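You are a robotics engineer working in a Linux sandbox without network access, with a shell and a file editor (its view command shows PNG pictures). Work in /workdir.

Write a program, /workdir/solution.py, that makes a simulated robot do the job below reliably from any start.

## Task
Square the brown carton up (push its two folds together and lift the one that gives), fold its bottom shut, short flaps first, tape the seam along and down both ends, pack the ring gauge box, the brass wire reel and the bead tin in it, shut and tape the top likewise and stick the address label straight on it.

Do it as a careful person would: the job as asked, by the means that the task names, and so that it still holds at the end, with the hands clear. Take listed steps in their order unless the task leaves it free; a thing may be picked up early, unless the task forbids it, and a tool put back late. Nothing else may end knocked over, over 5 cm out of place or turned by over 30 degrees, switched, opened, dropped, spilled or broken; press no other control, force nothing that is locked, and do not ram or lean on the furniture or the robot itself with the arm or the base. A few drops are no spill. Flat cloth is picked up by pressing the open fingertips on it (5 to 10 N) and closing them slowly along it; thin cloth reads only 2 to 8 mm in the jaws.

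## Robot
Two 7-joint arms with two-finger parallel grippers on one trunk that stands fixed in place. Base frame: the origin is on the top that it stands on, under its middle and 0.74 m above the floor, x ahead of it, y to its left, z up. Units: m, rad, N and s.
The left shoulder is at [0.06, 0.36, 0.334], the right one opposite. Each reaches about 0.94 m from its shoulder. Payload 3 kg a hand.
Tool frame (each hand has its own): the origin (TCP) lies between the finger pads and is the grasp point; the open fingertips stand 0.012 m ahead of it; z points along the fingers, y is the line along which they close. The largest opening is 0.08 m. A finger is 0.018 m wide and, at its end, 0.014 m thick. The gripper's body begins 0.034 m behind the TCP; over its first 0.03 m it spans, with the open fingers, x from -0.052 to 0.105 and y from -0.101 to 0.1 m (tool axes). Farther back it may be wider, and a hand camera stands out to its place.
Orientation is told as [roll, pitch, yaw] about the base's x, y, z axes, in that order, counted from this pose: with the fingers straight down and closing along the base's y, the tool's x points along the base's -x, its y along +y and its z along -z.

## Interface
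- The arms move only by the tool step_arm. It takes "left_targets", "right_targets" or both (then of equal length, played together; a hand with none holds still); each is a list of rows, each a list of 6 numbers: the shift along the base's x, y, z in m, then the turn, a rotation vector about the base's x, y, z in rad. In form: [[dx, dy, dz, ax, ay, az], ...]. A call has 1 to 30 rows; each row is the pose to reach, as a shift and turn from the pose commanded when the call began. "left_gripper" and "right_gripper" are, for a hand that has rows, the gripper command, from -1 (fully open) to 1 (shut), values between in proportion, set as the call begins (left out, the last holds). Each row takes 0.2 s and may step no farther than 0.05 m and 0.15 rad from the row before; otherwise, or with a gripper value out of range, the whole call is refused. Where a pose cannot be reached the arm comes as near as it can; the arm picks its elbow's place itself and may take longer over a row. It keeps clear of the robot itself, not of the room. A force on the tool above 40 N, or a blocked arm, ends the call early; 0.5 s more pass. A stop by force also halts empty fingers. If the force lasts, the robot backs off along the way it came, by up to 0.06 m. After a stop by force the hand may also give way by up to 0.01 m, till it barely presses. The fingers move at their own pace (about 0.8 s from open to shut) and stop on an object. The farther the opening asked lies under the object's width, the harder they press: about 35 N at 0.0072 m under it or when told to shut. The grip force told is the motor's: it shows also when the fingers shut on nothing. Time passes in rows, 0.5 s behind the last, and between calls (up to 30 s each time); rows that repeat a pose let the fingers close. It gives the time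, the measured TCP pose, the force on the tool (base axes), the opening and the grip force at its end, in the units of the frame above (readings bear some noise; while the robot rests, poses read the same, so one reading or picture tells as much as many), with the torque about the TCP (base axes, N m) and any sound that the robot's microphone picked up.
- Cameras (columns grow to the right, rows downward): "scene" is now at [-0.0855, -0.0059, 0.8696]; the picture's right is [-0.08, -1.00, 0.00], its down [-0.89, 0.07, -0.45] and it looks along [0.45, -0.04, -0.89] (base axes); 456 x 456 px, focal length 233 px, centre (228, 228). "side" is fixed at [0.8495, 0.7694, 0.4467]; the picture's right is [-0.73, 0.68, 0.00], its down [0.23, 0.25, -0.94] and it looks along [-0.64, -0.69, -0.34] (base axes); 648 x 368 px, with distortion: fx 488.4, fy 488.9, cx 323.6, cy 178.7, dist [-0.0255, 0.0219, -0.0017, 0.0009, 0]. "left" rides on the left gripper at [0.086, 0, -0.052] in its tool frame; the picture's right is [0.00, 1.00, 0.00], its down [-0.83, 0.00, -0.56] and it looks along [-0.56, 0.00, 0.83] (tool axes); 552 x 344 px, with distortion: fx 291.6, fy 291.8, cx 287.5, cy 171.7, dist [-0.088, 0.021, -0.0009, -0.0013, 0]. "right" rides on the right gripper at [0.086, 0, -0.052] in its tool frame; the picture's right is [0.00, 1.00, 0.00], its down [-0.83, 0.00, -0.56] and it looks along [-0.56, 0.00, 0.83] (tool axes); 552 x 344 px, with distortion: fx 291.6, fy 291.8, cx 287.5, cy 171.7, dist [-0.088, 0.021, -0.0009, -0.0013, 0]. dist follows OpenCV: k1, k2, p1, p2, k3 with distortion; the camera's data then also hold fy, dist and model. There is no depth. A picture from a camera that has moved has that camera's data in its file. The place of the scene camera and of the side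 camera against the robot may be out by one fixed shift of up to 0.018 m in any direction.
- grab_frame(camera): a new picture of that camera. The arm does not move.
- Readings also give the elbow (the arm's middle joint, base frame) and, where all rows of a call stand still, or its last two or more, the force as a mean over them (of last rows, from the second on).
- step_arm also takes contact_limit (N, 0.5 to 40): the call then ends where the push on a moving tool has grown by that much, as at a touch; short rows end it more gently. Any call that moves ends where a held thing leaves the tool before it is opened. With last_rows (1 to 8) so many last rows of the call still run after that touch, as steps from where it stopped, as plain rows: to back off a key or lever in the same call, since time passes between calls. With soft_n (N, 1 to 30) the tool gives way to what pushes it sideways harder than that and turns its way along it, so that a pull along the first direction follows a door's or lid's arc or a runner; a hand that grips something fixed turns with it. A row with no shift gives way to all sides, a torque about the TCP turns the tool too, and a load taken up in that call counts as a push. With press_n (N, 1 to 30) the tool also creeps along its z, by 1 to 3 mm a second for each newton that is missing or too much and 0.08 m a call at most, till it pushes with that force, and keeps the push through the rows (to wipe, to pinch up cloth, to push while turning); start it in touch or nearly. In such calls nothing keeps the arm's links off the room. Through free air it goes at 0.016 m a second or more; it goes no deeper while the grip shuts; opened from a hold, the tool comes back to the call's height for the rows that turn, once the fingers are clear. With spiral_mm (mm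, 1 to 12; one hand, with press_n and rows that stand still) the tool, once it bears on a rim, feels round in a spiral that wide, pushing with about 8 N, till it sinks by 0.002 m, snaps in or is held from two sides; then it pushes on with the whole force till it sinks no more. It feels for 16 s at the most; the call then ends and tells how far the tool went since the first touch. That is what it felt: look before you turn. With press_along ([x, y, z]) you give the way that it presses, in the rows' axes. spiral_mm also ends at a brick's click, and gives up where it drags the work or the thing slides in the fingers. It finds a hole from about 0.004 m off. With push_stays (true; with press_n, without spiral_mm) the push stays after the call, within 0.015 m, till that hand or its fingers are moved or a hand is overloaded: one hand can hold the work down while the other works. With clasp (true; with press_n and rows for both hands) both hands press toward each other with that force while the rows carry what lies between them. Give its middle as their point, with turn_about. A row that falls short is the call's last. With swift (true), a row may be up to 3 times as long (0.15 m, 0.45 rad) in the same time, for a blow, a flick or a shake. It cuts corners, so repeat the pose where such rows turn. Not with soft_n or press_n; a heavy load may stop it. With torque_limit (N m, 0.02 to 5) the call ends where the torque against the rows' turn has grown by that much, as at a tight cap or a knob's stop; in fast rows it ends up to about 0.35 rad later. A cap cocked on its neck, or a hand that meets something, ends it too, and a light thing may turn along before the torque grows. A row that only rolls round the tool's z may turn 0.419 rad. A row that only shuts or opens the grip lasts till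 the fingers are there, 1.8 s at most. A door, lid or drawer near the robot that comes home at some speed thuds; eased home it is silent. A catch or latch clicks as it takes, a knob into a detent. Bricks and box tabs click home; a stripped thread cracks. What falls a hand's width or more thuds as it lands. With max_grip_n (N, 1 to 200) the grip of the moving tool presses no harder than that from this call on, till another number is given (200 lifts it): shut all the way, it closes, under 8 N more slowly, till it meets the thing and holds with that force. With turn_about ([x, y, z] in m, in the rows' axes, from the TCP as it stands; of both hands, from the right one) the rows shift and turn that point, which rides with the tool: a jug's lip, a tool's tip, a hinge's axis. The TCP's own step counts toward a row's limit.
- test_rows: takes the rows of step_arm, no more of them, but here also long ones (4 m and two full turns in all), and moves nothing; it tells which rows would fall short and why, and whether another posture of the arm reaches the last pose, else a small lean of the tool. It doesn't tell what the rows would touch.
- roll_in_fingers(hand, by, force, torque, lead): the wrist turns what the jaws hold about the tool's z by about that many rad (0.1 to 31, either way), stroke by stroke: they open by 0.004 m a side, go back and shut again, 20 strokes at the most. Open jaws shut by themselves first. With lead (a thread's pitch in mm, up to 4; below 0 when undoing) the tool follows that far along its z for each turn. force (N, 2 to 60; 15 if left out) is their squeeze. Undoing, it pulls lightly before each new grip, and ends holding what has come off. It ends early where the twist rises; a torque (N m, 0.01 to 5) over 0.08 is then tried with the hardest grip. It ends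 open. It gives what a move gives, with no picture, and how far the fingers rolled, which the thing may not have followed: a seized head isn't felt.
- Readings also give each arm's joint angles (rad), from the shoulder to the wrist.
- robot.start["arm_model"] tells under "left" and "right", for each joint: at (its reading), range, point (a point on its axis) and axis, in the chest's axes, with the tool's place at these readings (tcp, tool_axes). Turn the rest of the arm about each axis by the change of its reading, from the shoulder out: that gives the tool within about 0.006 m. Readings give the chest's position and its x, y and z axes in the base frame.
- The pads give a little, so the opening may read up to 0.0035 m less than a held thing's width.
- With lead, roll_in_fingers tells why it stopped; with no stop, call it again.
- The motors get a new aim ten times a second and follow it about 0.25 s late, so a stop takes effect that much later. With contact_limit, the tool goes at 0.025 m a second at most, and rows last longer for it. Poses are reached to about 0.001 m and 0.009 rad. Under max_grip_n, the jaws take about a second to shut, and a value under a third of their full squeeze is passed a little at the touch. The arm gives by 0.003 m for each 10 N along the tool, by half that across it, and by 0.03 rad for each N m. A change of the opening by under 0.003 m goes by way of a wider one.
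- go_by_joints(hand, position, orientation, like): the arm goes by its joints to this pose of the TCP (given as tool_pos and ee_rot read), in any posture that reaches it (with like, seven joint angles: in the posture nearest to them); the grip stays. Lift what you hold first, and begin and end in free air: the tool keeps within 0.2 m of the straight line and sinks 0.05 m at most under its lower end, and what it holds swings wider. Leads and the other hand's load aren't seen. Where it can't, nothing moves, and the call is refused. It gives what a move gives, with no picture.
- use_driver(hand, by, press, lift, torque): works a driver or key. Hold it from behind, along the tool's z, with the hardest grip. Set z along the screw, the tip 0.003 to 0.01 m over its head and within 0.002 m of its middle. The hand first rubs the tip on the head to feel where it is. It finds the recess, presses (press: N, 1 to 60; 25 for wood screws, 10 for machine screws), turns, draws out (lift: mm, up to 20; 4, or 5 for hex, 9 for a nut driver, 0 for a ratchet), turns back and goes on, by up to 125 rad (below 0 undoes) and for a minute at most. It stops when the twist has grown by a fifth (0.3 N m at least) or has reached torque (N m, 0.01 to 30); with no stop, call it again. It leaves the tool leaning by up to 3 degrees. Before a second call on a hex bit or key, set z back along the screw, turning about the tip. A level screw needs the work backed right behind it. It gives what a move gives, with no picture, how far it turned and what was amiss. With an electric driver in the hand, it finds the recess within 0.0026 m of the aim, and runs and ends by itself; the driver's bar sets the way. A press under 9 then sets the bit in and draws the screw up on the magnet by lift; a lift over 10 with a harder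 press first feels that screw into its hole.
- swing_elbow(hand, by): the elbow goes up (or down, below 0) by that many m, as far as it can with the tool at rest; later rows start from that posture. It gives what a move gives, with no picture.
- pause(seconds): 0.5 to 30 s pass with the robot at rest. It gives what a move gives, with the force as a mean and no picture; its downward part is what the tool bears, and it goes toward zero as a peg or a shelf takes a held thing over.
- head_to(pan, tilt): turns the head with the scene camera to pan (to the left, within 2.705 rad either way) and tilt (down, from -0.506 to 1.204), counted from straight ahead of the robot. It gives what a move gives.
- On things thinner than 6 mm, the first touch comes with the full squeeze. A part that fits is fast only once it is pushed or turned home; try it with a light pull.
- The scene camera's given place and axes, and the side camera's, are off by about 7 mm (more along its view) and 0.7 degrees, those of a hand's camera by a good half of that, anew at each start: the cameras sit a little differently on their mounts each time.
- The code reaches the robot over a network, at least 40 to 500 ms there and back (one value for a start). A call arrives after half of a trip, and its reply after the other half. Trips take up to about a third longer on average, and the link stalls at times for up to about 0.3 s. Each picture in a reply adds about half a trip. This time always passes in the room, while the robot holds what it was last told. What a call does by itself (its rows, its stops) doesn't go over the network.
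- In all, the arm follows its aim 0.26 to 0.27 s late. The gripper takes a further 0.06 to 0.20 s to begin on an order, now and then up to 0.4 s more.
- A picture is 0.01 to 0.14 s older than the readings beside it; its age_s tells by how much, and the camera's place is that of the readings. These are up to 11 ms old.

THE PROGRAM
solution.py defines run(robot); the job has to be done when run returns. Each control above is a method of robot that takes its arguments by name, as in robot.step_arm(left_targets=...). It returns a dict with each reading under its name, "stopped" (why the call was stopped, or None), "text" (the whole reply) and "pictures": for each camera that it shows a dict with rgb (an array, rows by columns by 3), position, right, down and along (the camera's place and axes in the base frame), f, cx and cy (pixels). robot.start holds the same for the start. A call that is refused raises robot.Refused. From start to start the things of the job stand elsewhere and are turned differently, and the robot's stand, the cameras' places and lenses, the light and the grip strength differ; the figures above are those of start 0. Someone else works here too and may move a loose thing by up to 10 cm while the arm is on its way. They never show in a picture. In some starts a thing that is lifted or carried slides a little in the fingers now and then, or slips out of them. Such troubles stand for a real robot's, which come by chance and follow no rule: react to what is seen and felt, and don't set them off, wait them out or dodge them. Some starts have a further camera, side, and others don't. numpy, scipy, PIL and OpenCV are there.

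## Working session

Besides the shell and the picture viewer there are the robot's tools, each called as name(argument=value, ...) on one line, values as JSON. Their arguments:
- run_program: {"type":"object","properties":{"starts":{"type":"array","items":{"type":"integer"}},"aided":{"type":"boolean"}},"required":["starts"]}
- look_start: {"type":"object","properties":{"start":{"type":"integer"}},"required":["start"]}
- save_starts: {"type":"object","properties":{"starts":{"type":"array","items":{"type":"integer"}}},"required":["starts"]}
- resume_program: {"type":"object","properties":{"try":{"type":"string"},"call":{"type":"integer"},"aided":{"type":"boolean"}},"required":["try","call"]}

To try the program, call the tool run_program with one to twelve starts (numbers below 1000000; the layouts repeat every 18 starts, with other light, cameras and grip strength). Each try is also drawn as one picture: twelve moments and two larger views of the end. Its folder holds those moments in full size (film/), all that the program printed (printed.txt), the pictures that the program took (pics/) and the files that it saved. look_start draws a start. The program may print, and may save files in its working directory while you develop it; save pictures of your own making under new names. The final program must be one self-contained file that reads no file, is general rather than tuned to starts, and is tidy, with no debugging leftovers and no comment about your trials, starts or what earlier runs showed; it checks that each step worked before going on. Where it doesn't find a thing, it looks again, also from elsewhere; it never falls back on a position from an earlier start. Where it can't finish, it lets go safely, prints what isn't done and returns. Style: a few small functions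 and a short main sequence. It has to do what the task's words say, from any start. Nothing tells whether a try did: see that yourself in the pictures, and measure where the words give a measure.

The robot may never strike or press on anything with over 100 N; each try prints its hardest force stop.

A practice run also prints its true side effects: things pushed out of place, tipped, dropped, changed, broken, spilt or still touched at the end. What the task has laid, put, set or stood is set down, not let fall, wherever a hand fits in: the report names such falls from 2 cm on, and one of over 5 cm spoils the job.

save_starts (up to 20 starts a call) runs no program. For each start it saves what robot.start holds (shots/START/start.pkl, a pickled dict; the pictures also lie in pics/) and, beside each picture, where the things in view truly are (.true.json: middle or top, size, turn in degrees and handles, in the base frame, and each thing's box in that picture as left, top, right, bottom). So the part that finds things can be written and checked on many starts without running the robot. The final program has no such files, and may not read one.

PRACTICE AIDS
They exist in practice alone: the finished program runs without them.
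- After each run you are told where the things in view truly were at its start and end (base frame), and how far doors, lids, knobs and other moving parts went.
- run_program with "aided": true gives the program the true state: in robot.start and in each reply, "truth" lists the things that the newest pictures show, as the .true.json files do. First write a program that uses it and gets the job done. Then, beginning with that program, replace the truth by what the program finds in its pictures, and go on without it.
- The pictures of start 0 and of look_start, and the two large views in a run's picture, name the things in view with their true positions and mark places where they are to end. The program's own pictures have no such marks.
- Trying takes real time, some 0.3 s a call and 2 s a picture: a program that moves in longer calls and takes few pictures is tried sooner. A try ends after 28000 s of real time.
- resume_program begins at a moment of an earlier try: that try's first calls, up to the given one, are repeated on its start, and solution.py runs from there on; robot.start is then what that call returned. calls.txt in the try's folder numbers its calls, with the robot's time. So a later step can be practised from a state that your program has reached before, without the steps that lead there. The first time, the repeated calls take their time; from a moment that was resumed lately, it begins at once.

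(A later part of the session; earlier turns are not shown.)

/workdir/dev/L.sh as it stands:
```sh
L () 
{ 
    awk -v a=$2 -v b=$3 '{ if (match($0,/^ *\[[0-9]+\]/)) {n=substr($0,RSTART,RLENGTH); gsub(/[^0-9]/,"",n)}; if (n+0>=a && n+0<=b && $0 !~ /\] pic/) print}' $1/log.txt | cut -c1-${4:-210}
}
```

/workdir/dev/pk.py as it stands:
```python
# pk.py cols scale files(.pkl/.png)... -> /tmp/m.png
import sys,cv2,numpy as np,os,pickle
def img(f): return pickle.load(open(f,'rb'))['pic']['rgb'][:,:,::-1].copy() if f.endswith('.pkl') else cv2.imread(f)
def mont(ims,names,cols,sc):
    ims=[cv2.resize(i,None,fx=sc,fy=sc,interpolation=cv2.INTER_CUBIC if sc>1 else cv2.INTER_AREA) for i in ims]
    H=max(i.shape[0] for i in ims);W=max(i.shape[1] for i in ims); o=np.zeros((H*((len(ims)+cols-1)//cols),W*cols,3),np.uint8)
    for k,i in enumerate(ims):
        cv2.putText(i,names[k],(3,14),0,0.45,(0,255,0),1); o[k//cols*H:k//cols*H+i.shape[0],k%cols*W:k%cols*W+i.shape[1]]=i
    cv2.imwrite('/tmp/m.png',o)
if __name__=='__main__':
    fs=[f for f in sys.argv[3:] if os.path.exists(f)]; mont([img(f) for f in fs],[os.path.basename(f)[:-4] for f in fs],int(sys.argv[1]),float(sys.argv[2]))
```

View /workdir/runs/060_start4/film.png

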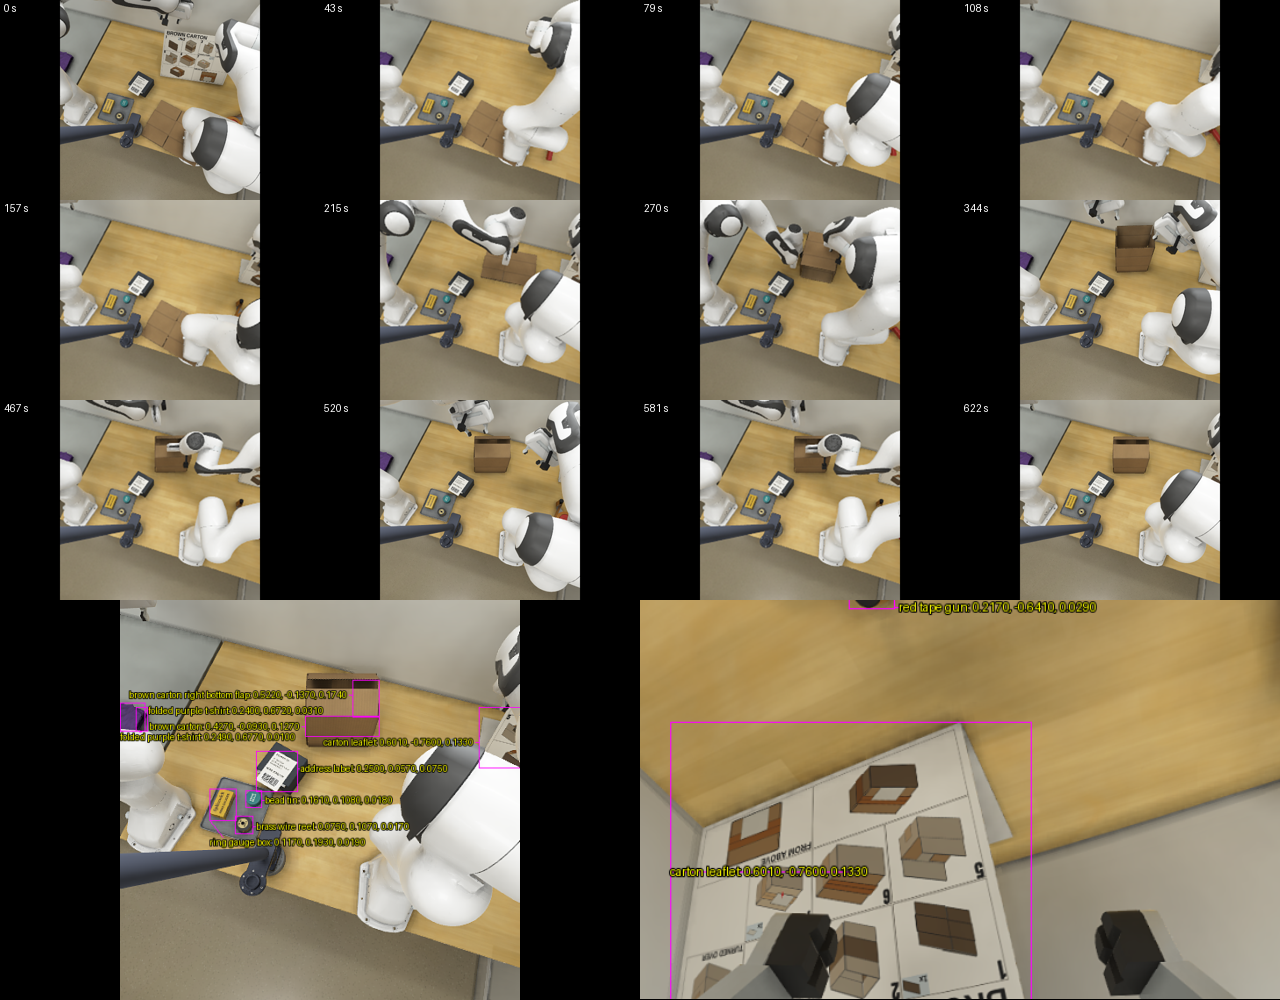

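```bash
cd /workdir/runs; . ../dev/L.sh; L 060_start4 55 206 215 | grep -v 'fit glance'
```

```text
[55] st10 R p=[0.4487 -0.517 0.3294] F=[0.1 0.0 -0.5] T=[0.0 0.0 -0.0] o=0.0802 q=[-0.2 -0.4 -0.1 2.5 -0.1 1.1 0.1]  
   [56] slide  box[0.086,0.197,0.019]/1/0 tin[0.132,0.113,0.018]/1/0 reel[0.046,0.11,0.017]/1/0 label[0.25,0.057,0.075]/-105/0 tin/1 ([0.083, -0.171, 0.002], -103.0, 0) ([0.04, -0.161, 0.079], -103.0)
-- slide
[57] st1 L p=[0.4498 0.5172 0.3298] F=[-0.4 -0.6 0.6] T=[-0.0 0.0 -0.0] o=0.0799 q=[-0.4 -0.4 0.0 2.5 0.0 1.1 -0.0]  
[57] st1 R p=[0.4494 -0.5168 0.3295] F=[-0.1 -0.3 0.0] T=[-0.0 -0.0 0.0] o=0.0802 q=[-0.2 -0.4 -0.2 2.5 -0.1 1.0 0.1]  
[58] st11 L p=[0.2493 0.1486 0.2762] F=[-0.8 -0.6 0.9] T=[0.0 -0.0 0.0] o=0.0799 q=[0.0 -0.2 0.5 2.5 0.5 1.8 0.3]  
[60] st14 L p=[0.4518 0.5172 0.3331] F=[-0.4 -0.6 0.0] T=[0.0 -0.0 -0.0] o=0.0799 q=[-0.4 -0.4 0.1 2.5 0.0 1.1 -0.0]  
[61] st20 R p=[0.2505 0.1505 0.2762] F=[0.0 -1.1 0.6] T=[0.0 0.0 0.0] o=0.0802 q=[0.5 0.4 0.5 1.8 0.6 1.6 0.8]  
[62] go0 R p=[0.2506 0.1508 0.2761] F=[0.3 -0.4 -1.2] T=[0.0 0.0 -0.0] o=0.0802 q=[1.1 0.4 -0.1 1.8 0.8 1.7 0.7]  
[64] st23 R p=[0.0905 0.1491 0.04] F=[-0.4 0.4 0.2] T=[0.0 -0.0 0.0] o=0.0001 q=[1.4 0.5 0.1 2.3 0.3 0.4 -0.4]  
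[65] st5 R p=[0.0857 0.1487 0.0184] F=[1.8 -1.3 4.7] T=[-0.0 -0.1 0.0] o=0.0001 q=[1.4 0.5 0.1 2.3 0.3 0.4 -0.4]  
[66] st10 R p=[0.1129 0.1476 0.0181] F=[-5.0 -0.8 17.6] T=[-0.0 -0.1 0.0] o=0.0001 q=[1.3 0.5 0.1 2.3 0.3 0.4 -0.5]  
[67] st6 R p=[0.1242 0.1438 0.184] F=[-0.7 -0.4 0.3] T=[0.0 0.0 -0.0] o=0.0001 q=[1.3 0.1 0.1 2.3 0.2 0.7 -0.4]  
[68] st21 R p=[0.4467 -0.5186 0.33] F=[-0.9 0.3 -0.3] T=[-0.0 0.0 0.0] o=0.0799 q=[0.3 -0.5 -0.6 2.5 -0.3 1.1 0.2]  
[69] go0 R p=[0.4502 -0.5167 0.3298] F=[-0.2 0.2 0.6] T=[-0.0 -0.0 0.0] o=0.0799 q=[-0.4 -0.4 0.0 2.5 0.0 1.0 -0.0]  
[70] st11 L p=[0.2635 0.1461 0.2853] F=[0.8 -0.8 0.0] T=[-0.0 0.0 -0.0] o=0.0799 q=[-0.0 -0.2 0.5 2.4 0.5 1.8 0.3]  
[72] st11 L p=[0.4496 0.5187 0.3279] F=[-0.4 -0.2 0.3] T=[0.0 -0.0 0.0] o=0.0799 q=[-0.4 -0.4 0.1 2.5 0.0 1.1 -0.0]  
   [73] slide  box[0.117,0.193,0.019]/0/0 tin[0.161,0.108,0.018]/0/0 reel[0.075,0.107,0.017]/0/0 label[0.25,0.057,0.075]/-105/0 tin/0 ([0.083, -0.171, 0.002], -103.0, 0) ([0.04, -0.161, 0.079], -103.0)
== square
-- slide
[74] st1 L p=[0.45 0.5164 0.3306] F=[-0.1 0.6 0.2] T=[0.0 -0.0 0.0] o=0.0799 q=[-0.4 -0.4 0.1 2.5 0.0 1.0 -0.0]  
[74] st1 R p=[0.4504 -0.5174 0.3295] F=[-0.3 0.6 -0.8] T=[-0.0 0.0 0.0] o=0.0799 q=[-0.4 -0.4 0.0 2.5 0.0 1.0 -0.0]  
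[75] st12 R p=[0.2376 -0.2525 0.2544] F=[0.0 0.7 -0.3] T=[0.0 -0.0 -0.0] o=0.0799 q=[-0.1 -0.2 0.4 2.6 0.3 1.8 0.1]  
[77] st12 R p=[0.452 -0.5165 0.3301] F=[1.2 -0.3 -0.6] T=[-0.0 0.0 -0.0] o=0.0799 q=[-0.4 -0.4 0.0 2.5 0.0 1.0 -0.0]  
[78] st25 L p=[0.1262 -0.1438 0.0487] F=[0.1 -0.6 -0.4] T=[0.0 -0.0 0.0] o=0.0799 q=[0.8 0.5 0.6 2.3 -0.7 0.5 0.2]  
[79] st6 L p=[0.1247 -0.1453 0.0233] F=[0.4 1.5 0.4] T=[0.0 0.0 -0.0] o=0.0799 q=[0.8 0.6 0.5 2.3 -0.7 0.4 0.2]  
[80] st30 L p=[0.4051 -0.1149 0.0218] F=[-5.6 -0.8 17.6] T=[-0.1 0.1 -0.0] o=0.0798 q=[0.4 0.7 0.5 2.0 -0.6 0.5 -0.3]  
[81] st12 L p=[0.5459 -0.0966 0.0221] F=[-4.6 0.3 14.8] T=[-0.2 0.4 -0.2] o=0.0799 q=[0.4 0.9 0.4 1.7 -0.5 0.7 -0.4]  
[82] st6 L p=[0.5457 -0.0957 0.1918] F=[0.7 -0.3 -0.4] T=[-0.0 0.0 -0.0] o=0.0799 q=[0.3 0.6 0.6 1.7 -0.4 1.0 -0.5]  
[83] st16 L p=[0.4521 0.5218 0.3281] F=[0.4 0.6 0.4] T=[-0.0 -0.0 0.0] o=0.0799 q=[-0.5 -0.4 0.1 2.5 0.0 1.0 -0.0]  
[84] st8 R p=[0.4786 -0.2194 0.3094] F=[-0.6 -0.3 -0.5] T=[0.0 -0.0 0.0] o=0.0799 q=[-0.1 -0.1 0.4 2.2 0.1 1.4 0.2]  
[86] st8 R p=[0.4493 -0.5175 0.3299] F=[-0.1 -0.3 0.3] T=[-0.0 0.0 0.0] o=0.0799 q=[-0.4 -0.4 0.0 2.5 0.0 1.0 -0.0]  
[87] st24 L p=[0.4587 -0.1674 0.0478] F=[-0.5 0.0 -0.6] T=[0.0 0.0 0.0] o=0.0799 q=[0.5 0.8 0.5 1.7 -0.6 0.7 -0.3]  
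[88] st6 L p=[0.4572 -0.1639 0.0245] F=[-1.2 -1.1 2.8] T=[-0.0 -0.1 0.0] o=0.0798 q=[0.5 0.9 0.5 1.7 -0.6 0.7 -0.3]  
[89] st9 L p=[0.4727 -0.1736 0.0244] F=[-5.0 4.3 17.2] T=[-0.1 0.0 -0.1] o=0.0798 q=[0.5 0.9 0.5 1.6 -0.6 0.7 -0.3]  
[90] st6 L p=[0.4717 -0.1706 0.1891] F=[0.6 -0.5 -0.6] T=[0.0 0.0 0.0] o=0.0799 q=[0.4 0.6 0.6 1.7 -0.4 1.0 -0.3]  
[91] st20 L p=[0.4499 0.516 0.3317] F=[0.3 0.7 -0.5] T=[-0.0 0.0 0.0] o=0.0799 q=[-0.4 -0.4 0.1 2.5 0.0 1.0 -0.0]  
[92] st8 R p=[0.4794 -0.2194 0.3107] F=[-0.7 0.2 -0.6] T=[-0.0 0.0 0.0] o=0.0799 q=[-0.1 -0.1 0.4 2.2 0.1 1.4 0.2]  
[94] st8 R p=[0.4501 -0.5142 0.3279] F=[0.4 0.4 -0.2] T=[0.0 0.0 0.0] o=0.0799 q=[-0.4 -0.4 0.0 2.5 0.0 1.0 -0.0]  
   [95] slide backb=0 backt=0 backW=178 rightb=-0 box[0.117,0.193,0.019]/0/0 tin[0.161,0.108,0.018]/0/0 reel[0.075,0.107,0.017]/0/0 label[0.25,0.057,0.075]/-105/0 tin/0 ([0.516, -0.136, 0.002], -85.0, 0) ([0.471, -0
-- give_way
[96] st15 L p=[0.5029 -0.0151 0.1618] F=[-0.3 -0.8 0.1] T=[-0.0 -0.0 -0.0] o=0.0 q=[0.2 0.4 0.5 2.1 -0.3 0.7 -0.6]  
[96] st15 R p=[0.5332 -0.421 0.1382] F=[-0.1 0.1 0.3] T=[0.0 0.0 -0.0] o=0.0 q=[-0.3 0.1 0.1 2.6 0.0 0.4 -0.2]  
[97] go0 R p=[0.5333 -0.4213 0.1379] F=[0.3 -1.0 0.4] T=[-0.0 -0.0 0.0] o=0.0 q=[-0.1 0.1 0.0 2.6 0.1 0.4 -0.3]  
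[98] go0 L p=[0.5023 -0.0147 0.164] F=[-0.1 -0.8 -0.7] T=[-0.0 -0.0 -0.0] o=0.0 q=[0.6 0.3 0.1 2.1 -0.1 0.7 -0.7]  
[99] st4 L p=[0.5021 -0.0126 0.0299] F=[0.5 0.5 0.8] T=[0.0 0.0 -0.0] o=0.0 q=[0.6 0.6 0.1 2.1 -0.1 0.5 -0.7]  
[99] st4 R p=[0.5334 -0.4219 0.0339] F=[-0.1 -0.1 0.3] T=[-0.0 -0.0 -0.0] o=0.0 q=[-0.1 0.4 0.0 2.5 0.2 0.1 -0.4]  
[100] st3 L p=[0.5031 -0.0161 0.0204] F=[0.1 0.3 0.6] T=[0.0 0.0 -0.0] o=0.0 q=[0.6 0.6 0.1 2.1 -0.1 0.4 -0.7]  
[100] st3 R p=[0.533 -0.4203 0.0233] F=[0.7 0.1 -0.2] T=[0.0 0.0 0.0] o=0.0 q=[-0.1 0.5 0.0 2.5 0.2 0.1 -0.4]  
[101] st7 L p=[0.5027 -0.015 0.0146] F=[0.0 0.1 -0.1] T=[-0.0 0.0 0.0] o=0.0 q=[0.6 0.7 0.1 2.1 -0.1 0.4 -0.7]  
[101] st7 R p=[0.5328 -0.4201 0.017] F=[0.2 0.1 0.8] T=[0.0 0.0 -0.0] o=0.0 q=[-0.1 0.5 0.0 2.5 0.2 0.0 -0.4]  
[102] st12 L p=[0.5047 -0.0279 0.0143] F=[-3.3 18.4 5.6] T=[0.2 0.1 -0.0] o=0.0 q=[0.6 0.7 0.1 2.0 -0.1 0.5 -0.7]  
[102] st12 R p=[0.5313 -0.4078 0.0175] F=[1.5 -19.5 0.0] T=[-0.2 -0.0 0.0] o=0.0 q=[-0.1 0.5 0.0 2.5 0.2 0.0 -0.3]  
[103] st7 L p=[0.505 -0.0276 0.0142] F=[-2.8 21.6 3.5] T=[0.2 0.0 -0.0] o=0.0 q=[0.6 0.7 0.1 2.0 -0.1 0.5 -0.7]  
[103] st7 R p=[0.5317 -0.4035 0.0468] F=[0.8 -20.0 2.3] T=[-0.1 -0.1 0.0] o=0.0 q=[-0.1 0.4 -0.0 2.5 0.2 0.1 -0.3]  
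[104] st7 L p=[0.5041 -0.0265 0.0138] F=[0.5 8.1 1.5] T=[0.0 0.0 -0.0] o=0.0 q=[0.6 0.7 0.1 2.0 -0.1 0.5 -0.7]  
[104] st7 R p=[0.5313 -0.3951 0.0739] F=[0.6 -7.7 1.1] T=[-0.1 0.0 -0.0] o=0.0 q=[-0.0 0.3 -0.0 2.6 0.2 0.2 -0.3]  
[105] st30 L p=[0.5028 -0.0174 0.016] F=[-1.1 6.9 3.7] T=[-0.1 0.0 0.1] o=0.0 q=[0.6 0.7 0.1 2.1 -0.1 0.4 -0.7]  
[105] st30 R p=[0.528 -0.3448 0.1303] F=[0.5 -5.7 4.0] T=[-0.0 0.0 0.0] o=0.0 q=[0.1 0.1 -0.1 2.6 0.0 0.3 -0.1]  
[106] st7 L p=[0.5024 -0.0262 0.0145] F=[0.0 2.6 0.5] T=[0.0 0.0 0.0] o=0.0 q=[0.6 0.7 0.1 2.0 -0.1 0.5 -0.7]  
[106] st7 R p=[0.5304 -0.3987 0.0646] F=[-0.1 -1.7 0.1] T=[-0.0 -0.0 0.0] o=0.0 q=[-0.0 0.3 -0.0 2.5 0.1 0.2 -0.3]  
[107] st3 L p=[0.5007 -0.0161 0.1138] F=[0.0 -0.4 -0.6] T=[-0.0 -0.0 -0.0] o=0.0 q=[0.6 0.4 0.2 2.1 -0.1 0.6 -0.7]  
[107] st3 R p=[0.5303 -0.4077 0.1632] F=[-0.2 0.5 0.0] T=[-0.0 -0.0 -0.0] o=0.0 q=[-0.0 0.0 -0.1 2.6 0.0 0.4 -0.2]  
   [108] give_way backb=0 backt=0 backW=158 frontb=0 frontt=0 leftb=0 leftt=0 leftW=22 rightb=-0 box[0.117,0.193,0.019]/0/0 tin[0.161,0.108,0.018]/0/0 reel[0.075,0.107,0.017]/0/0 label[0.25,0.057,0.075]/-105/0 tin/0
-- push_open
[109] st3 L p=[0.5018 -0.0134 0.1644] F=[0.2 -0.4 -0.8] T=[0.0 -0.0 0.0] o=0.0 q=[0.5 0.3 0.2 2.1 -0.1 0.7 -0.7]  
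[109] st3 R p=[0.5375 -0.3732 0.1881] F=[-1.0 0.6 -0.1] T=[-0.0 -0.0 -0.0] o=0.0505 q=[-0.0 0.0 -0.1 2.5 0.6 0.6 -0.6]  
[110] go0 R p=[0.5375 -0.3735 0.1866] F=[-0.7 0.4 0.8] T=[0.0 0.0 0.0] o=0.0505 q=[-0.0 0.0 -0.1 2.5 0.6 0.6 -0.6]  
[111] go0 L p=[0.5018 -0.0137 0.1644] F=[0.1 -0.2 0.8] T=[0.0 0.0 0.0] o=0.0 q=[0.5 0.3 0.2 2.1 -0.1 0.7 -0.7]  
[112] st4 L p=[0.5035 -0.0137 0.0292] F=[-0.4 0.6 0.4] T=[0.0 -0.0 0.0] o=0.0 q=[0.6 0.6 0.1 2.1 -0.1 0.5 -0.7]  
[112] st4 R p=[0.536 -0.3746 0.0825] F=[-0.8 -0.4 -0.9] T=[0.0 0.0 0.0] o=0.0505 q=[-0.0 0.3 -0.0 2.4 0.8 0.5 -0.9]  
[113] st3 L p=[0.5016 -0.0128 0.0201] F=[0.4 -0.2 -0.2] T=[0.0 0.0 0.0] o=0.0 q=[0.6 0.6 0.1 2.1 -0.1 0.4 -0.7]  
[113] st3 R p=[0.5374 -0.3731 0.0718] F=[-0.4 0.4 0.4] T=[0.0 0.0 -0.0] o=0.0505 q=[-0.1 0.3 0.0 2.4 0.9 0.4 -0.9]  
[114] st6 L p=[0.5023 -0.0136 0.0148] F=[-0.6 -0.1 0.0] T=[-0.0 0.0 -0.0] o=0.0 q=[0.6 0.6 0.1 2.1 -0.1 0.4 -0.7]  
[114] st6 R p=[0.5372 -0.3727 0.0659] F=[-1.1 -0.2 -0.4] T=[-0.0 0.0 0.0] o=0.0505 q=[-0.1 0.3 0.0 2.4 0.9 0.4 -0.9]  
[115] st25 L p=[0.5004 0.0225 0.015] F=[1.2 2.8 2.3] T=[-0.3 0.1 0.0] o=0.0 q=[0.5 0.6 0.1 2.2 -0.1 0.4 -0.7]  
[115] st25 R p=[0.526 -0.2219 0.1619] F=[-0.1 -3.1 11.5] T=[-0.0 0.1 0.0] o=0.0529 q=[0.2 0.1 0.1 2.5 0.6 0.4 -0.3]  
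[116] st8 L p=[0.3329 0.0961 0.2213] F=[-0.6 0.7 -0.3] T=[-0.0 0.0 -0.0] o=0.0 q=[0.5 -0.3 0.3 2.7 0.1 0.7 -1.3]  
[117] st15 R p=[0.5174 -0.1172 0.1251] F=[1.1 -3.6 8.1] T=[0.2 0.0 -0.0] o=0.0498 q=[0.5 0.2 0.0 2.4 -0.0 0.4 0.4]  
[118] pa0 L p=[0.332 0.0957 0.2211] F=[0.4 -0.7 0.1] T=[0.0 0.0 0.0] o=0.0 q=[0.5 -0.3 0.3 2.7 0.1 0.7 -1.3]  
[118] pa0 R p=[0.5173 -0.1168 0.125] F=[0.2 -1.9 8.1] T=[0.2 0.1 0.0] o=0.0502 q=[0.5 0.2 0.0 2.4 -0.0 0.4 0.4]  
[119] st17 R p=[0.5274 -0.2469 0.1725] F=[-4.3 -1.9 23.1] T=[-0.6 0.2 -0.1] o=0.05 q=[0.2 0.0 0.1 2.5 0.6 0.5 -0.4]  
[120] st2 R p=[0.5254 -0.246 0.2296] F=[0.1 -0.2 0.1] T=[-0.0 -0.0 0.0] o=0.0504 q=[0.1 -0.1 0.0 2.5 0.5 0.6 -0.3]  
[121] st19 L p=[0.4519 0.5184 0.3306] F=[-0.4 0.7 0.0] T=[0.0 0.0 0.0] o=0.0799 q=[-0.4 -0.4 -0.0 2.5 -0.0 1.1 0.0]  
[121] st19 R p=[0.4502 -0.5182 0.3303] F=[0.2 -0.6 0.3] T=[-0.0 0.0 0.0] o=0.0802 q=[-0.3 -0.4 -0.1 2.5 -0.1 1.0 0.0]  
-- look_at_carton
[122] st14 L p=[0.4827 -0.0072 0.3581] F=[-0.4 -0.5 -0.1] T=[-0.0 0.0 0.0] o=0.0799 q=[0.2 0.0 0.4 2.0 0.6 1.2 0.2]  
[122] st14 R p=[0.4383 -0.2862 0.3426] F=[0.0 0.1 0.0] T=[-0.0 0.0 0.0] o=0.0802 q=[0.1 -0.4 -0.1 2.5 0.5 1.3 -0.3]  
   fit recognise  [0.5098, -0.1495, 0.0] yaw -176.3 shear 1.5 score 0.33
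   fit recognise  [0.5066, -0.1492, 0.0] yaw -179.0 shear 3.6 score 0.37
   fit recognise  [0.508, -0.0599, 0.0] yaw -184.7 shear 7.5 score 0.33
   fit recognise  [0.5177, -0.1034, 0.0] yaw -183.3 shear 8.0 score 0.33
   fit recognise  [0.5107, -0.0948, 0.0] yaw -180.2 shear 6.6 score 0.36
   fit recognise  [0.5129, -0.1186, 0.0] yaw -176.6 shear 1.3 score 0.41
   fit recognise  [0.5132, -0.138, 0.0] yaw -176.4 shear 1.2 score 0.52
   fit recognise  [0.5141, -0.1607, 0.0] yaw -176.1 shear 1.5 score 0.55
   [125] look_at_carton backb=0 backt=0 backW=93 frontb=0 leftb=0 leftt=0 leftW=87 rightb=-0 rightt=-0 rightW=87 box[0.117,0.193,0.019]/0/0 tin[0.161,0.108,0.018]/0/0 reel[0.075,0.107,0.017]/0/0 label[0.25,0.057,0.0
== stand
-- look_at_carton
[126] st1 L p=[0.4846 -0.0256 0.3589] F=[-0.2 -0.6 -0.7] T=[-0.0 0.0 -0.0] o=0.0799 q=[0.2 0.1 0.4 2.0 0.6 1.2 0.2]  
[126] st1 R p=[0.4377 -0.3064 0.3408] F=[-0.3 0.1 0.6] T=[-0.0 0.0 -0.0] o=0.0802 q=[0.1 -0.4 -0.2 2.5 0.5 1.3 -0.3]  
   fit recognise  [0.5138, -0.161, 0.0] yaw -176.0 shear 1.7 score 0.55
   [129] look_at_carton backb=0 backt=0 backW=93 frontb=0 leftb=0 leftt=0 leftW=87 rightb=-0 rightt=-0 rightW=87 box[0.117,0.193,0.019]/0/0 tin[0.161,0.108,0.018]/0/0 reel[0.075,0.107,0.017]/0/0 label[0.25,0.057,0.0
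[130] st14 L p=[0.4474 0.518 0.3305] F=[0.7 -0.2 -0.2] T=[-0.0 -0.0 -0.0] o=0.0799 q=[-0.4 -0.4 -0.0 2.5 -0.0 1.0 0.0]  
[130] st14 R p=[0.4486 -0.5174 0.3297] F=[0.4 -0.4 -0.1] T=[-0.0 0.0 -0.0] o=0.0802 q=[-0.2 -0.4 -0.1 2.5 -0.1 1.1 0.0]  
[131] st24 L p=[0.3464 -0.1248 0.2178] F=[0.2 -1.0 -1.4] T=[-0.0 0.0 0.0] o=0.03 q=[0.2 0.3 1.0 2.3 -1.4 0.9 0.6]  
[132] go0 L p=[0.3454 -0.1225 0.2197] F=[-0.5 0.0 1.1] T=[-0.0 0.0 -0.0] o=0.03 q=[0.4 0.2 0.7 2.3 -1.4 0.8 0.5]  
[133] st10 L p=[0.391 -0.1192 0.1563] F=[-0.7 0.2 -0.2] T=[0.0 -0.0 0.0] o=0.03 q=[0.8 0.6 0.5 2.3 -2.1 1.6 1.1]  
[134] st5 L p=[0.3909 -0.1191 0.1563] F=[0.3 -0.6 -0.2] T=[0.0 0.0 0.0] o=0.003 q=[0.8 0.6 0.5 2.3 -2.1 1.6 1.1]  
[135] st29 L p=[0.5758 -0.0168 0.2543] F=[-0.3 -0.9 -0.9] T=[0.1 -0.0 0.0] o=0.003 q=[0.2 0.3 0.5 2.0 -0.1 0.8 -0.6]  
[136] st7 L p=[0.5749 -0.0175 0.2502] F=[-0.8 0.3 0.7] T=[-0.1 -0.0 0.0] o=0.003 q=[0.2 0.3 0.5 2.0 -0.1 0.8 -0.6] stopped in row 5 (left hand): changed by as much as was asked 
[137] st5 L p=[0.5749 -0.0175 0.25] F=[0.9 0.2 0.5] T=[0.0 0.0 -0.0] o=0.0301 q=[0.2 0.3 0.5 1.9 -0.1 0.8 -0.6]  
[138] st2 L p=[0.571 -0.0066 0.3097] F=[-0.3 0.4 -0.1] T=[-0.0 -0.0 -0.0] o=0.0301 q=[0.2 0.2 0.5 1.9 -0.0 0.9 -0.6]  
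[139] st14 L p=[0.4504 0.5161 0.3297] F=[-0.6 -0.1 0.5] T=[0.0 0.0 0.0] o=0.08 q=[-0.4 -0.4 0.0 2.5 0.0 1.0 -0.0]  
[139] st14 R p=[0.4509 -0.5177 0.3303] F=[0.0 0.6 -0.2] T=[0.0 0.0 0.0] o=0.0802 q=[-0.2 -0.4 -0.1 2.5 -0.1 1.0 0.0]  
-- look_at_carton
[140] st12 L p=[0.4916 0.0448 0.3593] F=[-1.0 -0.1 -0.7] T=[0.0 -0.0 -0.0] o=0.08 q=[0.1 -0.0 0.4 2.0 0.6 1.3 0.1]  
[140] st12 R p=[0.4442 -0.2358 0.3403] F=[0.4 0.5 -0.8] T=[-0.0 0.0 -0.0] o=0.0802 q=[0.1 -0.4 -0.1 2.5 0.6 1.2 -0.2]  
   fit recognise  [0.5436, -0.0794, 0.0] yaw -169.0 shear 6.8 score 0.38
   fit recognise  [0.5167, -0.0846, 0.0] yaw -159.9 shear -4.3 score 0.62
   [143] look_at_carton backb=0 backW=94 frontb=0 frontt=1 leftb=0 leftt=0 leftW=86 rightb=-0 rightt=-0 rightW=86 box[0.117,0.193,0.019]/0/0 tin[0.161,0.108,0.018]/0/0 reel[0.075,0.107,0.017]/0/0 label[0.25,0.057,0.
== shut
-- look_at_carton
[144] st1 L p=[0.4881 0.0512 0.3588] F=[-0.2 0.3 -0.3] T=[0.0 0.0 -0.1] o=0.08 q=[0.1 -0.0 0.4 2.1 0.6 1.3 0.1]  
[144] st1 R p=[0.4414 -0.2307 0.3418] F=[-0.1 -0.1 -0.6] T=[0.0 0.0 -0.0] o=0.0802 q=[0.1 -0.4 -0.1 2.5 0.6 1.2 -0.2]  
   fit recognise  [0.5167, -0.0847, 0.0] yaw -159.9 shear -4.3 score 0.62
   [147] look_at_carton backb=0 backW=94 frontb=0 frontt=1 leftb=0 leftt=0 leftW=86 rightb=-0 rightt=-0 rightW=86 box[0.117,0.193,0.019]/0/0 tin[0.161,0.108,0.018]/0/0 reel[0.075,0.107,0.017]/0/0 label[0.25,0.057,0.
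-- fold_short_flaps
[148] st10 L p=[0.4503 0.04 0.2099] F=[-0.4 -0.6 0.4] T=[-0.0 -0.0 0.0] o=0.0 q=[0.1 0.1 0.4 2.4 1.1 0.8 -0.1]  
[148] st10 R p=[0.5451 -0.222 0.2124] F=[-0.3 -0.5 0.1] T=[0.1 0.0 -0.0] o=0.0 q=[0.2 0.4 -0.1 1.9 0.5 1.5 -0.6]  
[149] st30 L p=[0.4736 -0.024 0.1783] F=[-2.2 1.7 5.7] T=[0.0 0.0 0.0] o=0.0 q=[0.2 0.3 0.4 2.3 1.1 0.7 -0.1]  
[149] st30 R p=[0.5246 -0.1604 0.1767] F=[-0.1 -1.6 5.5] T=[-0.0 -0.0 0.0] o=0.0 q=[0.2 0.4 -0.0 2.0 0.5 1.4 -0.6]  
[150] st12 L p=[0.458 0.017 0.3001] F=[1.4 0.3 -0.5] T=[0.0 0.0 0.0] o=0.0 q=[0.1 -0.1 0.4 2.3 1.0 0.9 0.1]  
[150] st12 R p=[0.5353 -0.1978 0.3007] F=[0.0 -0.5 0.1] T=[-0.0 0.0 -0.0] o=0.0 q=[0.2 0.2 -0.0 1.9 0.5 1.6 -0.5]  
-- look_at_carton
[151] st7 L p=[0.4871 0.0509 0.3592] F=[-0.5 -0.3 0.4] T=[0.0 0.0 -0.0] o=0.0803 q=[0.1 -0.0 0.3 2.1 0.6 1.3 0.1]  
[151] st7 R p=[0.4413 -0.2309 0.3401] F=[0.0 0.6 0.1] T=[0.0 -0.0 -0.0] o=0.0797 q=[0.1 -0.4 -0.0 2.5 0.6 1.2 -0.2]  
   fit recognise  [0.516, -0.0859, 0.0] yaw -160.0 shear -1.8 score 0.45
   fit recognise  [0.5156, -0.0839, 0.0] yaw -160.3 shear -3.0 score 0.62
   [154] look_at_carton backb=0 backW=92 frontb=0 frontt=0 leftb=63 leftt=0 leftW=88 rightb=65 rightt=-0 rightW=88 box[0.117,0.193,0.019]/0/0 tin[0.161,0.108,0.018]/0/0 reel[0.075,0.107,0.017]/0/0 label[0.25,0.057,0
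-- fold_long_flaps
[155] st30 L p=[0.5426 -0.0578 0.2918] F=[-0.5 0.1 -0.8] T=[-0.0 0.0 0.0] o=0.0803 q=[0.2 0.4 0.6 1.7 -0.1 1.1 -1.7]  
[155] st30 R p=[0.4398 -0.1946 0.3333] F=[-0.2 -0.8 -0.1] T=[-0.0 0.0 0.0] o=0.0498 q=[0.1 -0.7 0.3 2.9 0.3 0.4 -0.2]  
[156] st3 L p=[0.5487 -0.0723 0.2834] F=[-0.5 -0.3 0.1] T=[0.0 -0.0 0.0] o=0.0803 q=[0.2 0.5 0.6 1.7 -0.2 1.2 -2.0]  
[156] st3 R p=[0.4324 -0.1732 0.3257] F=[-0.3 0.0 -0.2] T=[-0.0 -0.0 0.0] o=0.0498 q=[0.2 -0.6 0.4 2.9 0.4 0.3 -0.1]  
[157] go0 R p=[0.4318 -0.1722 0.3264] F=[-0.3 -1.3 0.1] T=[0.0 -0.0 0.0] o=0.0498 q=[1.5 -1.1 -1.0 2.8 -1.4 1.0 1.0]  
[158] go0 L p=[0.5506 -0.0714 0.2833] F=[0.0 0.0 -0.3] T=[0.0 0.0 0.0] o=0.0803 q=[-0.3 0.9 1.3 1.6 -0.8 1.4 -1.6]  
[159] st12 L p=[0.5495 -0.0715 0.1839] F=[0.2 0.2 3.4] T=[0.0 0.0 0.0] o=0.0799 q=[-0.2 1.0 1.2 1.7 -0.8 1.2 -1.6]  
[159] st12 R p=[0.431 -0.1719 0.2459] F=[0.3 -0.2 -0.4] T=[-0.0 0.0 0.0] o=0.0498 q=[1.6 -1.0 -1.2 2.8 -1.6 0.8 1.2]  
[160] st21 R p=[0.5009 -0.1478 0.215] F=[-1.5 1.3 7.5] T=[0.0 0.0 0.0] o=0.0496 q=[1.9 -0.9 -1.5 2.6 -1.8 0.8 1.3]  
[161] st6 L p=[0.5258 -0.0071 0.2784] F=[0.5 -1.1 -0.2] T=[0.0 0.0 0.0] o=0.08 q=[-0.5 0.8 1.4 1.9 -0.7 1.3 -1.7]  
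[162] st5 R p=[0.5055 -0.146 0.1994] F=[-0.4 -0.1 7.3] T=[0.1 0.0 -0.1] o=0.0496 q=[1.9 -0.9 -1.6 2.6 -1.8 0.8 1.3]  
[163] st15 L p=[0.6027 0.0398 0.2948] F=[-0.2 0.2 0.4] T=[0.0 0.0 0.0] o=0.0163 q=[-0.6 0.4 1.2 2.0 -0.6 0.8 -0.2]  
[164] go0 L p=[0.6033 0.041 0.2966] F=[0.6 -0.6 0.3] T=[-0.0 0.0 0.0] o=0.0163 q=[-0.7 0.5 1.3 2.0 -0.8 0.9 -0.2]  
[165] st8 R p=[0.5057 -0.1459 0.1933] F=[1.2 -2.8 21.5] T=[0.0 0.0 -0.0] o=0.0496 q=[1.9 -0.9 -1.6 2.6 -1.8 0.8 1.3]  
[166] st30 L p=[0.5314 0.0027 0.2089] F=[3.2 3.5 3.0] T=[0.0 0.1 -0.1] o=0.0155 q=[-0.6 0.6 1.2 2.1 -0.8 0.8 -0.1]  
[167] st6 L p=[0.4948 -0.0115 0.1974] F=[2.9 0.7 3.6] T=[0.0 -0.0 -0.0] o=0.0166 q=[-0.5 0.6 1.3 2.2 -0.8 0.7 -0.0]  
[168] st8 L p=[0.4947 -0.0118 0.1917] F=[-0.9 5.7 20.1] T=[0.2 0.1 -0.0] o=0.0166 q=[-0.5 0.6 1.2 2.2 -0.8 0.7 -0.0]  
[169] st21 R p=[0.5614 -0.1702 0.3641] F=[0.8 0.1 -0.3] T=[0.0 -0.0 -0.0] o=0.0797 q=[2.1 -1.1 -1.3 2.0 -1.0 1.6 -1.1]  
   fit recognise  [0.5217, -0.0836, 0.0] yaw -160.3 shear -1.1 score 0.58
   fit recognise  [0.4582, -0.1395, 0.0] yaw -160.4 shear -8.0 score 0.63
   fit recognise  [0.5201, -0.0866, 0.0] yaw -160.3 shear -3.7 score 0.51
!! [170] shut_and_tape: the long flaps are not held down
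-- let_go
[171] st5 R p=[0.5612 -0.1702 0.3641] F=[0.3 -0.3 -0.2] T=[0.0 -0.0 0.0] o=0.0797 q=[2.1 -1.1 -1.3 2.0 -1.0 1.6 -1.1]  
[172] st6 R p=[0.5604 -0.1747 0.4435] F=[-0.5 -0.1 0.0] T=[0.0 -0.0 -0.0] o=0.0797 q=[2.1 -1.0 -1.2 1.8 -0.9 1.7 -1.1]  
[173] st5 L p=[0.4945 -0.0125 0.1918] F=[0.0 2.6 18.8] T=[0.2 -0.0 0.0] o=0.031 q=[-0.5 0.6 1.3 2.2 -0.8 0.7 -0.0]  
[174] st8 L p=[0.4908 -0.0033 0.2974] F=[-0.3 0.6 -0.4] T=[0.0 0.0 0.0] o=0.0327 q=[-0.8 0.6 1.6 2.2 -0.6 0.9 -0.1]  
[175] st20 R p=[0.4514 -0.5156 0.3312] F=[0.1 -1.0 -0.4] T=[-0.0 0.0 0.0] o=0.0797 q=[1.0 -1.0 -1.1 2.4 -0.8 1.4 0.7]  
[176] go0 R p=[0.4503 -0.5174 0.3297] F=[0.1 -0.4 0.1] T=[0.0 0.0 -0.0] o=0.0797 q=[-0.4 -0.4 0.0 2.5 0.0 1.0 -0.0]  
[177] st14 L p=[0.4501 0.5189 0.3317] F=[-0.4 0.0 0.5] T=[-0.0 0.0 -0.0] o=0.08 q=[-2.3 0.8 2.1 2.4 -0.7 1.3 0.6]  
[178] go0 L p=[0.4499 0.5169 0.3304] F=[0.4 0.9 0.3] T=[0.0 0.0 -0.0] o=0.08 q=[-0.4 -0.4 0.0 2.5 0.0 1.0 -0.0]  
-- look_at_carton
[179] st14 L p=[0.4298 -0.002 0.3597] F=[0.3 0.4 0.7] T=[0.0 -0.0 0.0] o=0.08 q=[0.1 -0.1 0.4 2.2 0.7 1.2 0.2]  
[179] st14 R p=[0.3808 -0.2859 0.3412] F=[0.7 0.0 0.9] T=[-0.0 0.0 0.0] o=0.0797 q=[-0.1 -0.6 -0.0 2.6 0.6 1.4 -0.3]  
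   fit recognise  [0.4164, -0.1346, 0.0] yaw -163.4 shear 3.1 score 0.28
   fit recognise  [0.4188, -0.1401, 0.0] yaw -162.8 shear 7.4 score 0.39
   fit recognise  [0.4776, -0.0802, 0.0] yaw -144.7 shear -8.0 score 0.34
[182] st3 L p=[0.4829 0.0136 0.3928] F=[-0.1 -0.1 -0.4] T=[-0.0 0.0 -0.0] o=0.08 q=[0.1 0.1 0.4 1.8 0.6 1.5 0.2]  
[182] st3 R p=[0.4303 -0.3133 0.3821] F=[-0.5 -0.4 0.5] T=[0.0 0.0 0.0] o=0.0797 q=[-0.1 -0.3 -0.1 2.3 0.5 1.7 -0.3]  
   fit recognise  [0.4587, -0.1108, 0.0] yaw -174.8 shear -6.0 score 0.28
   fit recognise  [0.4389, -0.1289, 0.0] yaw -161.5 shear -7.8 score 0.41
   fit recognise  [0.5084, -0.0842, 0.0] yaw -160.9 shear -0.8 score 0.46
   [185] look_at_carton backb=53 backt=-0 backW=92 frontb=53 frontt=1 leftb=89 leftt=0 leftW=88 rightb=89 rightW=88 box[0.117,0.193,0.019]/0/0 tin[0.161,0.108,0.018]/0/0 reel[0.075,0.107,0.017]/0/0 label[0.25,0.057,
-- fold_long_flaps
[186] st30 L p=[0.5313 -0.0567 0.3046] F=[0.4 0.2 0.0] T=[0.0 0.0 0.0] o=0.08 q=[0.2 0.4 0.5 1.7 0.0 1.2 -1.6]  
[186] st30 R p=[0.4385 -0.2064 0.3366] F=[0.0 0.4 -0.1] T=[-0.0 -0.0 0.0] o=0.0495 q=[0.1 -0.7 0.4 2.9 0.4 0.4 -0.2]  
[187] st5 L p=[0.5416 -0.0715 0.2824] F=[-0.5 0.2 0.7] T=[-0.0 0.0 -0.0] o=0.08 q=[0.2 0.4 0.6 1.7 -0.2 1.2 -2.0]  
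[187] st5 R p=[0.4231 -0.1711 0.3262] F=[-1.1 0.1 -0.2] T=[0.0 -0.0 0.0] o=0.0495 q=[0.1 -0.7 0.5 2.9 0.5 0.4 -0.2]  
[188] go0 R p=[0.4238 -0.1721 0.3262] F=[-0.4 0.2 -0.8] T=[-0.0 -0.0 -0.0] o=0.0495 q=[1.4 -1.0 -0.9 2.8 -1.3 0.9 1.0]  
[189] go0 L p=[0.543 -0.0725 0.2829] F=[0.8 -0.7 0.8] T=[0.0 0.0 0.0] o=0.08 q=[-0.3 0.9 1.3 1.6 -0.8 1.3 -1.6]  
[190] st10 L p=[0.5185 -0.0074 0.2779] F=[1.2 -0.3 0.5] T=[0.0 -0.0 0.0] o=0.08 q=[-0.5 0.8 1.4 1.9 -0.7 1.3 -1.7]  
[190] st10 R p=[0.438 -0.1661 0.2492] F=[0.2 0.4 0.6] T=[-0.0 -0.0 0.0] o=0.0495 q=[1.5 -0.8 -1.2 2.8 -1.6 0.7 1.2]  
[191] st17 R p=[0.4947 -0.1482 0.2125] F=[0.7 0.0 2.6] T=[0.0 0.0 0.0] o=0.0495 q=[1.8 -0.6 -1.5 2.6 -1.7 0.6 1.3]  
[192] st1 L p=[0.5182 -0.0065 0.2769] F=[-0.6 -0.4 -0.3] T=[0.0 0.0 -0.0] o=0.08 q=[-0.6 0.8 1.4 1.9 -0.7 1.3 -1.7]  
[193] st5 R p=[0.4973 -0.147 0.1998] F=[0.5 -0.2 3.9] T=[-0.1 -0.0 -0.0] o=0.0495 q=[1.9 -0.6 -1.6 2.6 -1.7 0.5 1.3]  
[194] st15 L p=[0.5964 0.04 0.2966] F=[-0.1 0.4 -0.5] T=[0.0 -0.0 -0.0] o=0.0158 q=[-0.6 0.4 1.2 2.0 -0.6 0.8 -0.3]  
[195] go0 L p=[0.5969 0.0398 0.2965] F=[1.0 -0.4 -0.6] T=[-0.0 0.0 0.0] o=0.0158 q=[-0.7 0.5 1.3 2.0 -0.8 0.9 -0.2]  
[196] st8 R p=[0.4978 -0.1468 0.1934] F=[1.2 -2.6 21.5] T=[-0.1 -0.0 -0.0] o=0.0495 q=[1.9 -0.6 -1.6 2.6 -1.7 0.5 1.4]  
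[197] st30 L p=[0.5254 0.0007 0.2121] F=[1.5 -0.3 1.7] T=[0.0 0.0 -0.0] o=0.0154 q=[-0.6 0.6 1.3 2.1 -0.8 0.8 -0.1]  
[198] st7 L p=[0.4869 -0.0109 0.1971] F=[1.4 -0.2 2.8] T=[0.1 -0.0 -0.0] o=0.0162 q=[-0.6 0.6 1.3 2.2 -0.8 0.7 -0.0]  
[199] st8 L p=[0.4873 -0.0108 0.1918] F=[-3.1 5.2 21.2] T=[0.2 0.1 0.0] o=0.0156 q=[-0.5 0.6 1.3 2.2 -0.8 0.7 -0.0]  
[200] st21 R p=[0.5505 -0.1713 0.3645] F=[-0.6 0.5 -0.8] T=[-0.0 0.0 -0.0] o=0.0796 q=[2.0 -1.0 -1.3 2.0 -0.9 1.5 -1.1]  
   fit recognise  [0.5159, -0.0798, 0.0] yaw -161.8 shear -0.7 score 0.58
   fit recognise  [0.454, -0.1446, 0.0] yaw -162.3 shear -8.0 score 0.62
   fit recognise  [0.5125, -0.0825, 0.0] yaw -160.7 shear -3.9 score 0.48
!! [201] shut_and_tape: the long flaps are not held down
-- let_go
[202] st5 R p=[0.5513 -0.1713 0.3651] F=[-0.1 -0.2 -0.1] T=[0.0 0.0 -0.0] o=0.0796 q=[2.0 -1.0 -1.3 2.0 -0.9 1.5 -1.1]  
[203] st6 R p=[0.5511 -0.1749 0.4445] F=[0.0 -0.7 0.0] T=[0.0 -0.0 0.0] o=0.0796 q=[2.1 -0.9 -1.2 1.9 -0.8 1.6 -1.1]  
[204] st5 L p=[0.4886 -0.0108 0.194] F=[0.7 0.5 6.4] T=[0.0 -0.0 0.0] o=0.0281 q=[-0.5 0.6 1.3 2.2 -0.8 0.7 -0.0] stopped in row 1 (left hand): passed its limit at 40 N 
!! [204] letting go: a move was stopped in row 1 (left hand): the force on the tool passed its limit at 40 N (the readings are from after the stop); the commanded pose is now the 
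-- let_go
[205] st5 L p=[0.4884 -0.011 0.1961] F=[0.0 0.2 5.2] T=[0.1 -0.0 -0.0] o=0.0434 q=[-0.6 0.6 1.3 2.2 -0.8 0.7 -0.0]  
[206] st8 L p=[0.4847 -0.0025 0.2986] F=[-0.3 0.1 -1.3] T=[-0.0 -0.0 -0.0] o=0.044 q=[-0.8 0.6 1.6 2.2 -0.6 0.9 -0.1]  
```

```bash
cd /workdir; cat dev/off.py; ls runs/060_start4/ | tr '\n' ' '; python dev/pk.py 2 1.0 runs/060_start4/p170_shut_right.pkl runs/060_start4/p201_shut_right.pkl runs/060_start4/p180_shut_left.pkl runs/060_start4/p181_shut_right.pkl runs/060_start4/p123_square_left.pkl runs/060_start4/p124_square_right.pkl
```

```text
"""offline helpers on stored runs"""
import glob,pickle,re,numpy as np,cv2,os
np.set_printoptions(precision=4,suppress=True,linewidth=200)
G={}; exec(compile(''.join(open(f).read() for f in sorted(glob.glob('/workdir/src/*.py'))),'src','exec'),G)
globals().update({k:v for k,v in G.items() if k[0]!='_'})
def mem(d,ph): return pickle.load(open(f'{d}/mem_{ph}.pkl','rb'))['vars']
def pics(d,ph,cam): return sorted(glob.glob(f'{d}/p*_{ph}_{cam}.pkl'))
def load(f):
    r=pickle.load(open(f,'rb')); d=os.path.dirname(f); h=f[:-4].split('_')[-1]; v=View(r['pic'],pickle.load(open(sorted(glob.glob(d+'/mem_*.pkl'),key=os.path.getmtime)[-1],'rb'))['vars']['correction'][h])
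    v.rgb=cv2.undistort(r['pic']['rgb'],v.lens,np.array(r['pic']['dist'])); v.T={t['name']:t for t in r['truth'] or []}; v.state=r['state']; return v
def draw(v,pose,model,scale=2):
    im=cv2.resize(v.rgb,None,fx=scale,fy=scale)
    for n,w,p in model:
        u,vv=v.pixels(pose[None],p[:,:3])
        for a,b in zip(u[0],vv[0]): cv2.circle(im,(int(a*scale),int(b*scale)),1,(255,0,0) if n=='edges' else (0,0,255),-1)
    return im
def sheet(ims,cols):
    ims=ims+[0*ims[0]]*(-len(ims)%cols); cv2.imwrite('/tmp/m.png',np.vstack([np.hstack(ims[i:i+cols]) for i in range(0,len(ims),cols)])[...,::-1])
calls.txt film film.png log.txt mem_make.pkl mem_shut.pkl mem_square.pkl mem_stand.pkl mem_survey.pkl p002_survey_left.pkl p003_survey_right.pkl p004_survey_left.pkl p005_survey_right.pkl p009_make_right.pkl p011_make_right.pkl p024_make_right.pkl p026_make_scene.pkl p029_make_right.pkl p038_make_right.pkl p046_make_right.pkl p054_make_right.pkl p056_make_scene.pkl p059_make_left.pkl p063_make_right.pkl p071_make_left.pkl p073_make_scene.pkl p076_square_right.pkl p085_square_right.pkl p093_square_right.pkl p095_square_scene.pkl p108_square_scene.pkl p123_square_left.pkl p124_square_right.pkl p125_square_scene.pkl p127_stand_left.pkl p128_stand_right.pkl p129_stand_scene.pkl p141_stand_left.pkl p142_stand_right.pkl p143_stand_scene.pkl p145_shut_left.pkl p146_shut_right.pkl p147_shut_scene.pkl p152_shut_left.pkl p153_shut_right.pkl p154_shut_scene.pkl p170_shut_right.pkl p180_shut_left.pkl p181_shut_right.pkl p183_shut_left.pkl p184_shut_right.pkl p185_shut_scene.pkl p201_shut_right.pkl p214_shut_left.pkl p215_shut_right.pkl p216_shut_scene.pkl p228_shut_left.pkl p229_shut_right.pkl p230_shut_scene.pkl p246_shut_right.pkl p255_shut_scene.pkl p256_shut_side.pkl pics printed.txt solution.py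 tape.pkl 
```

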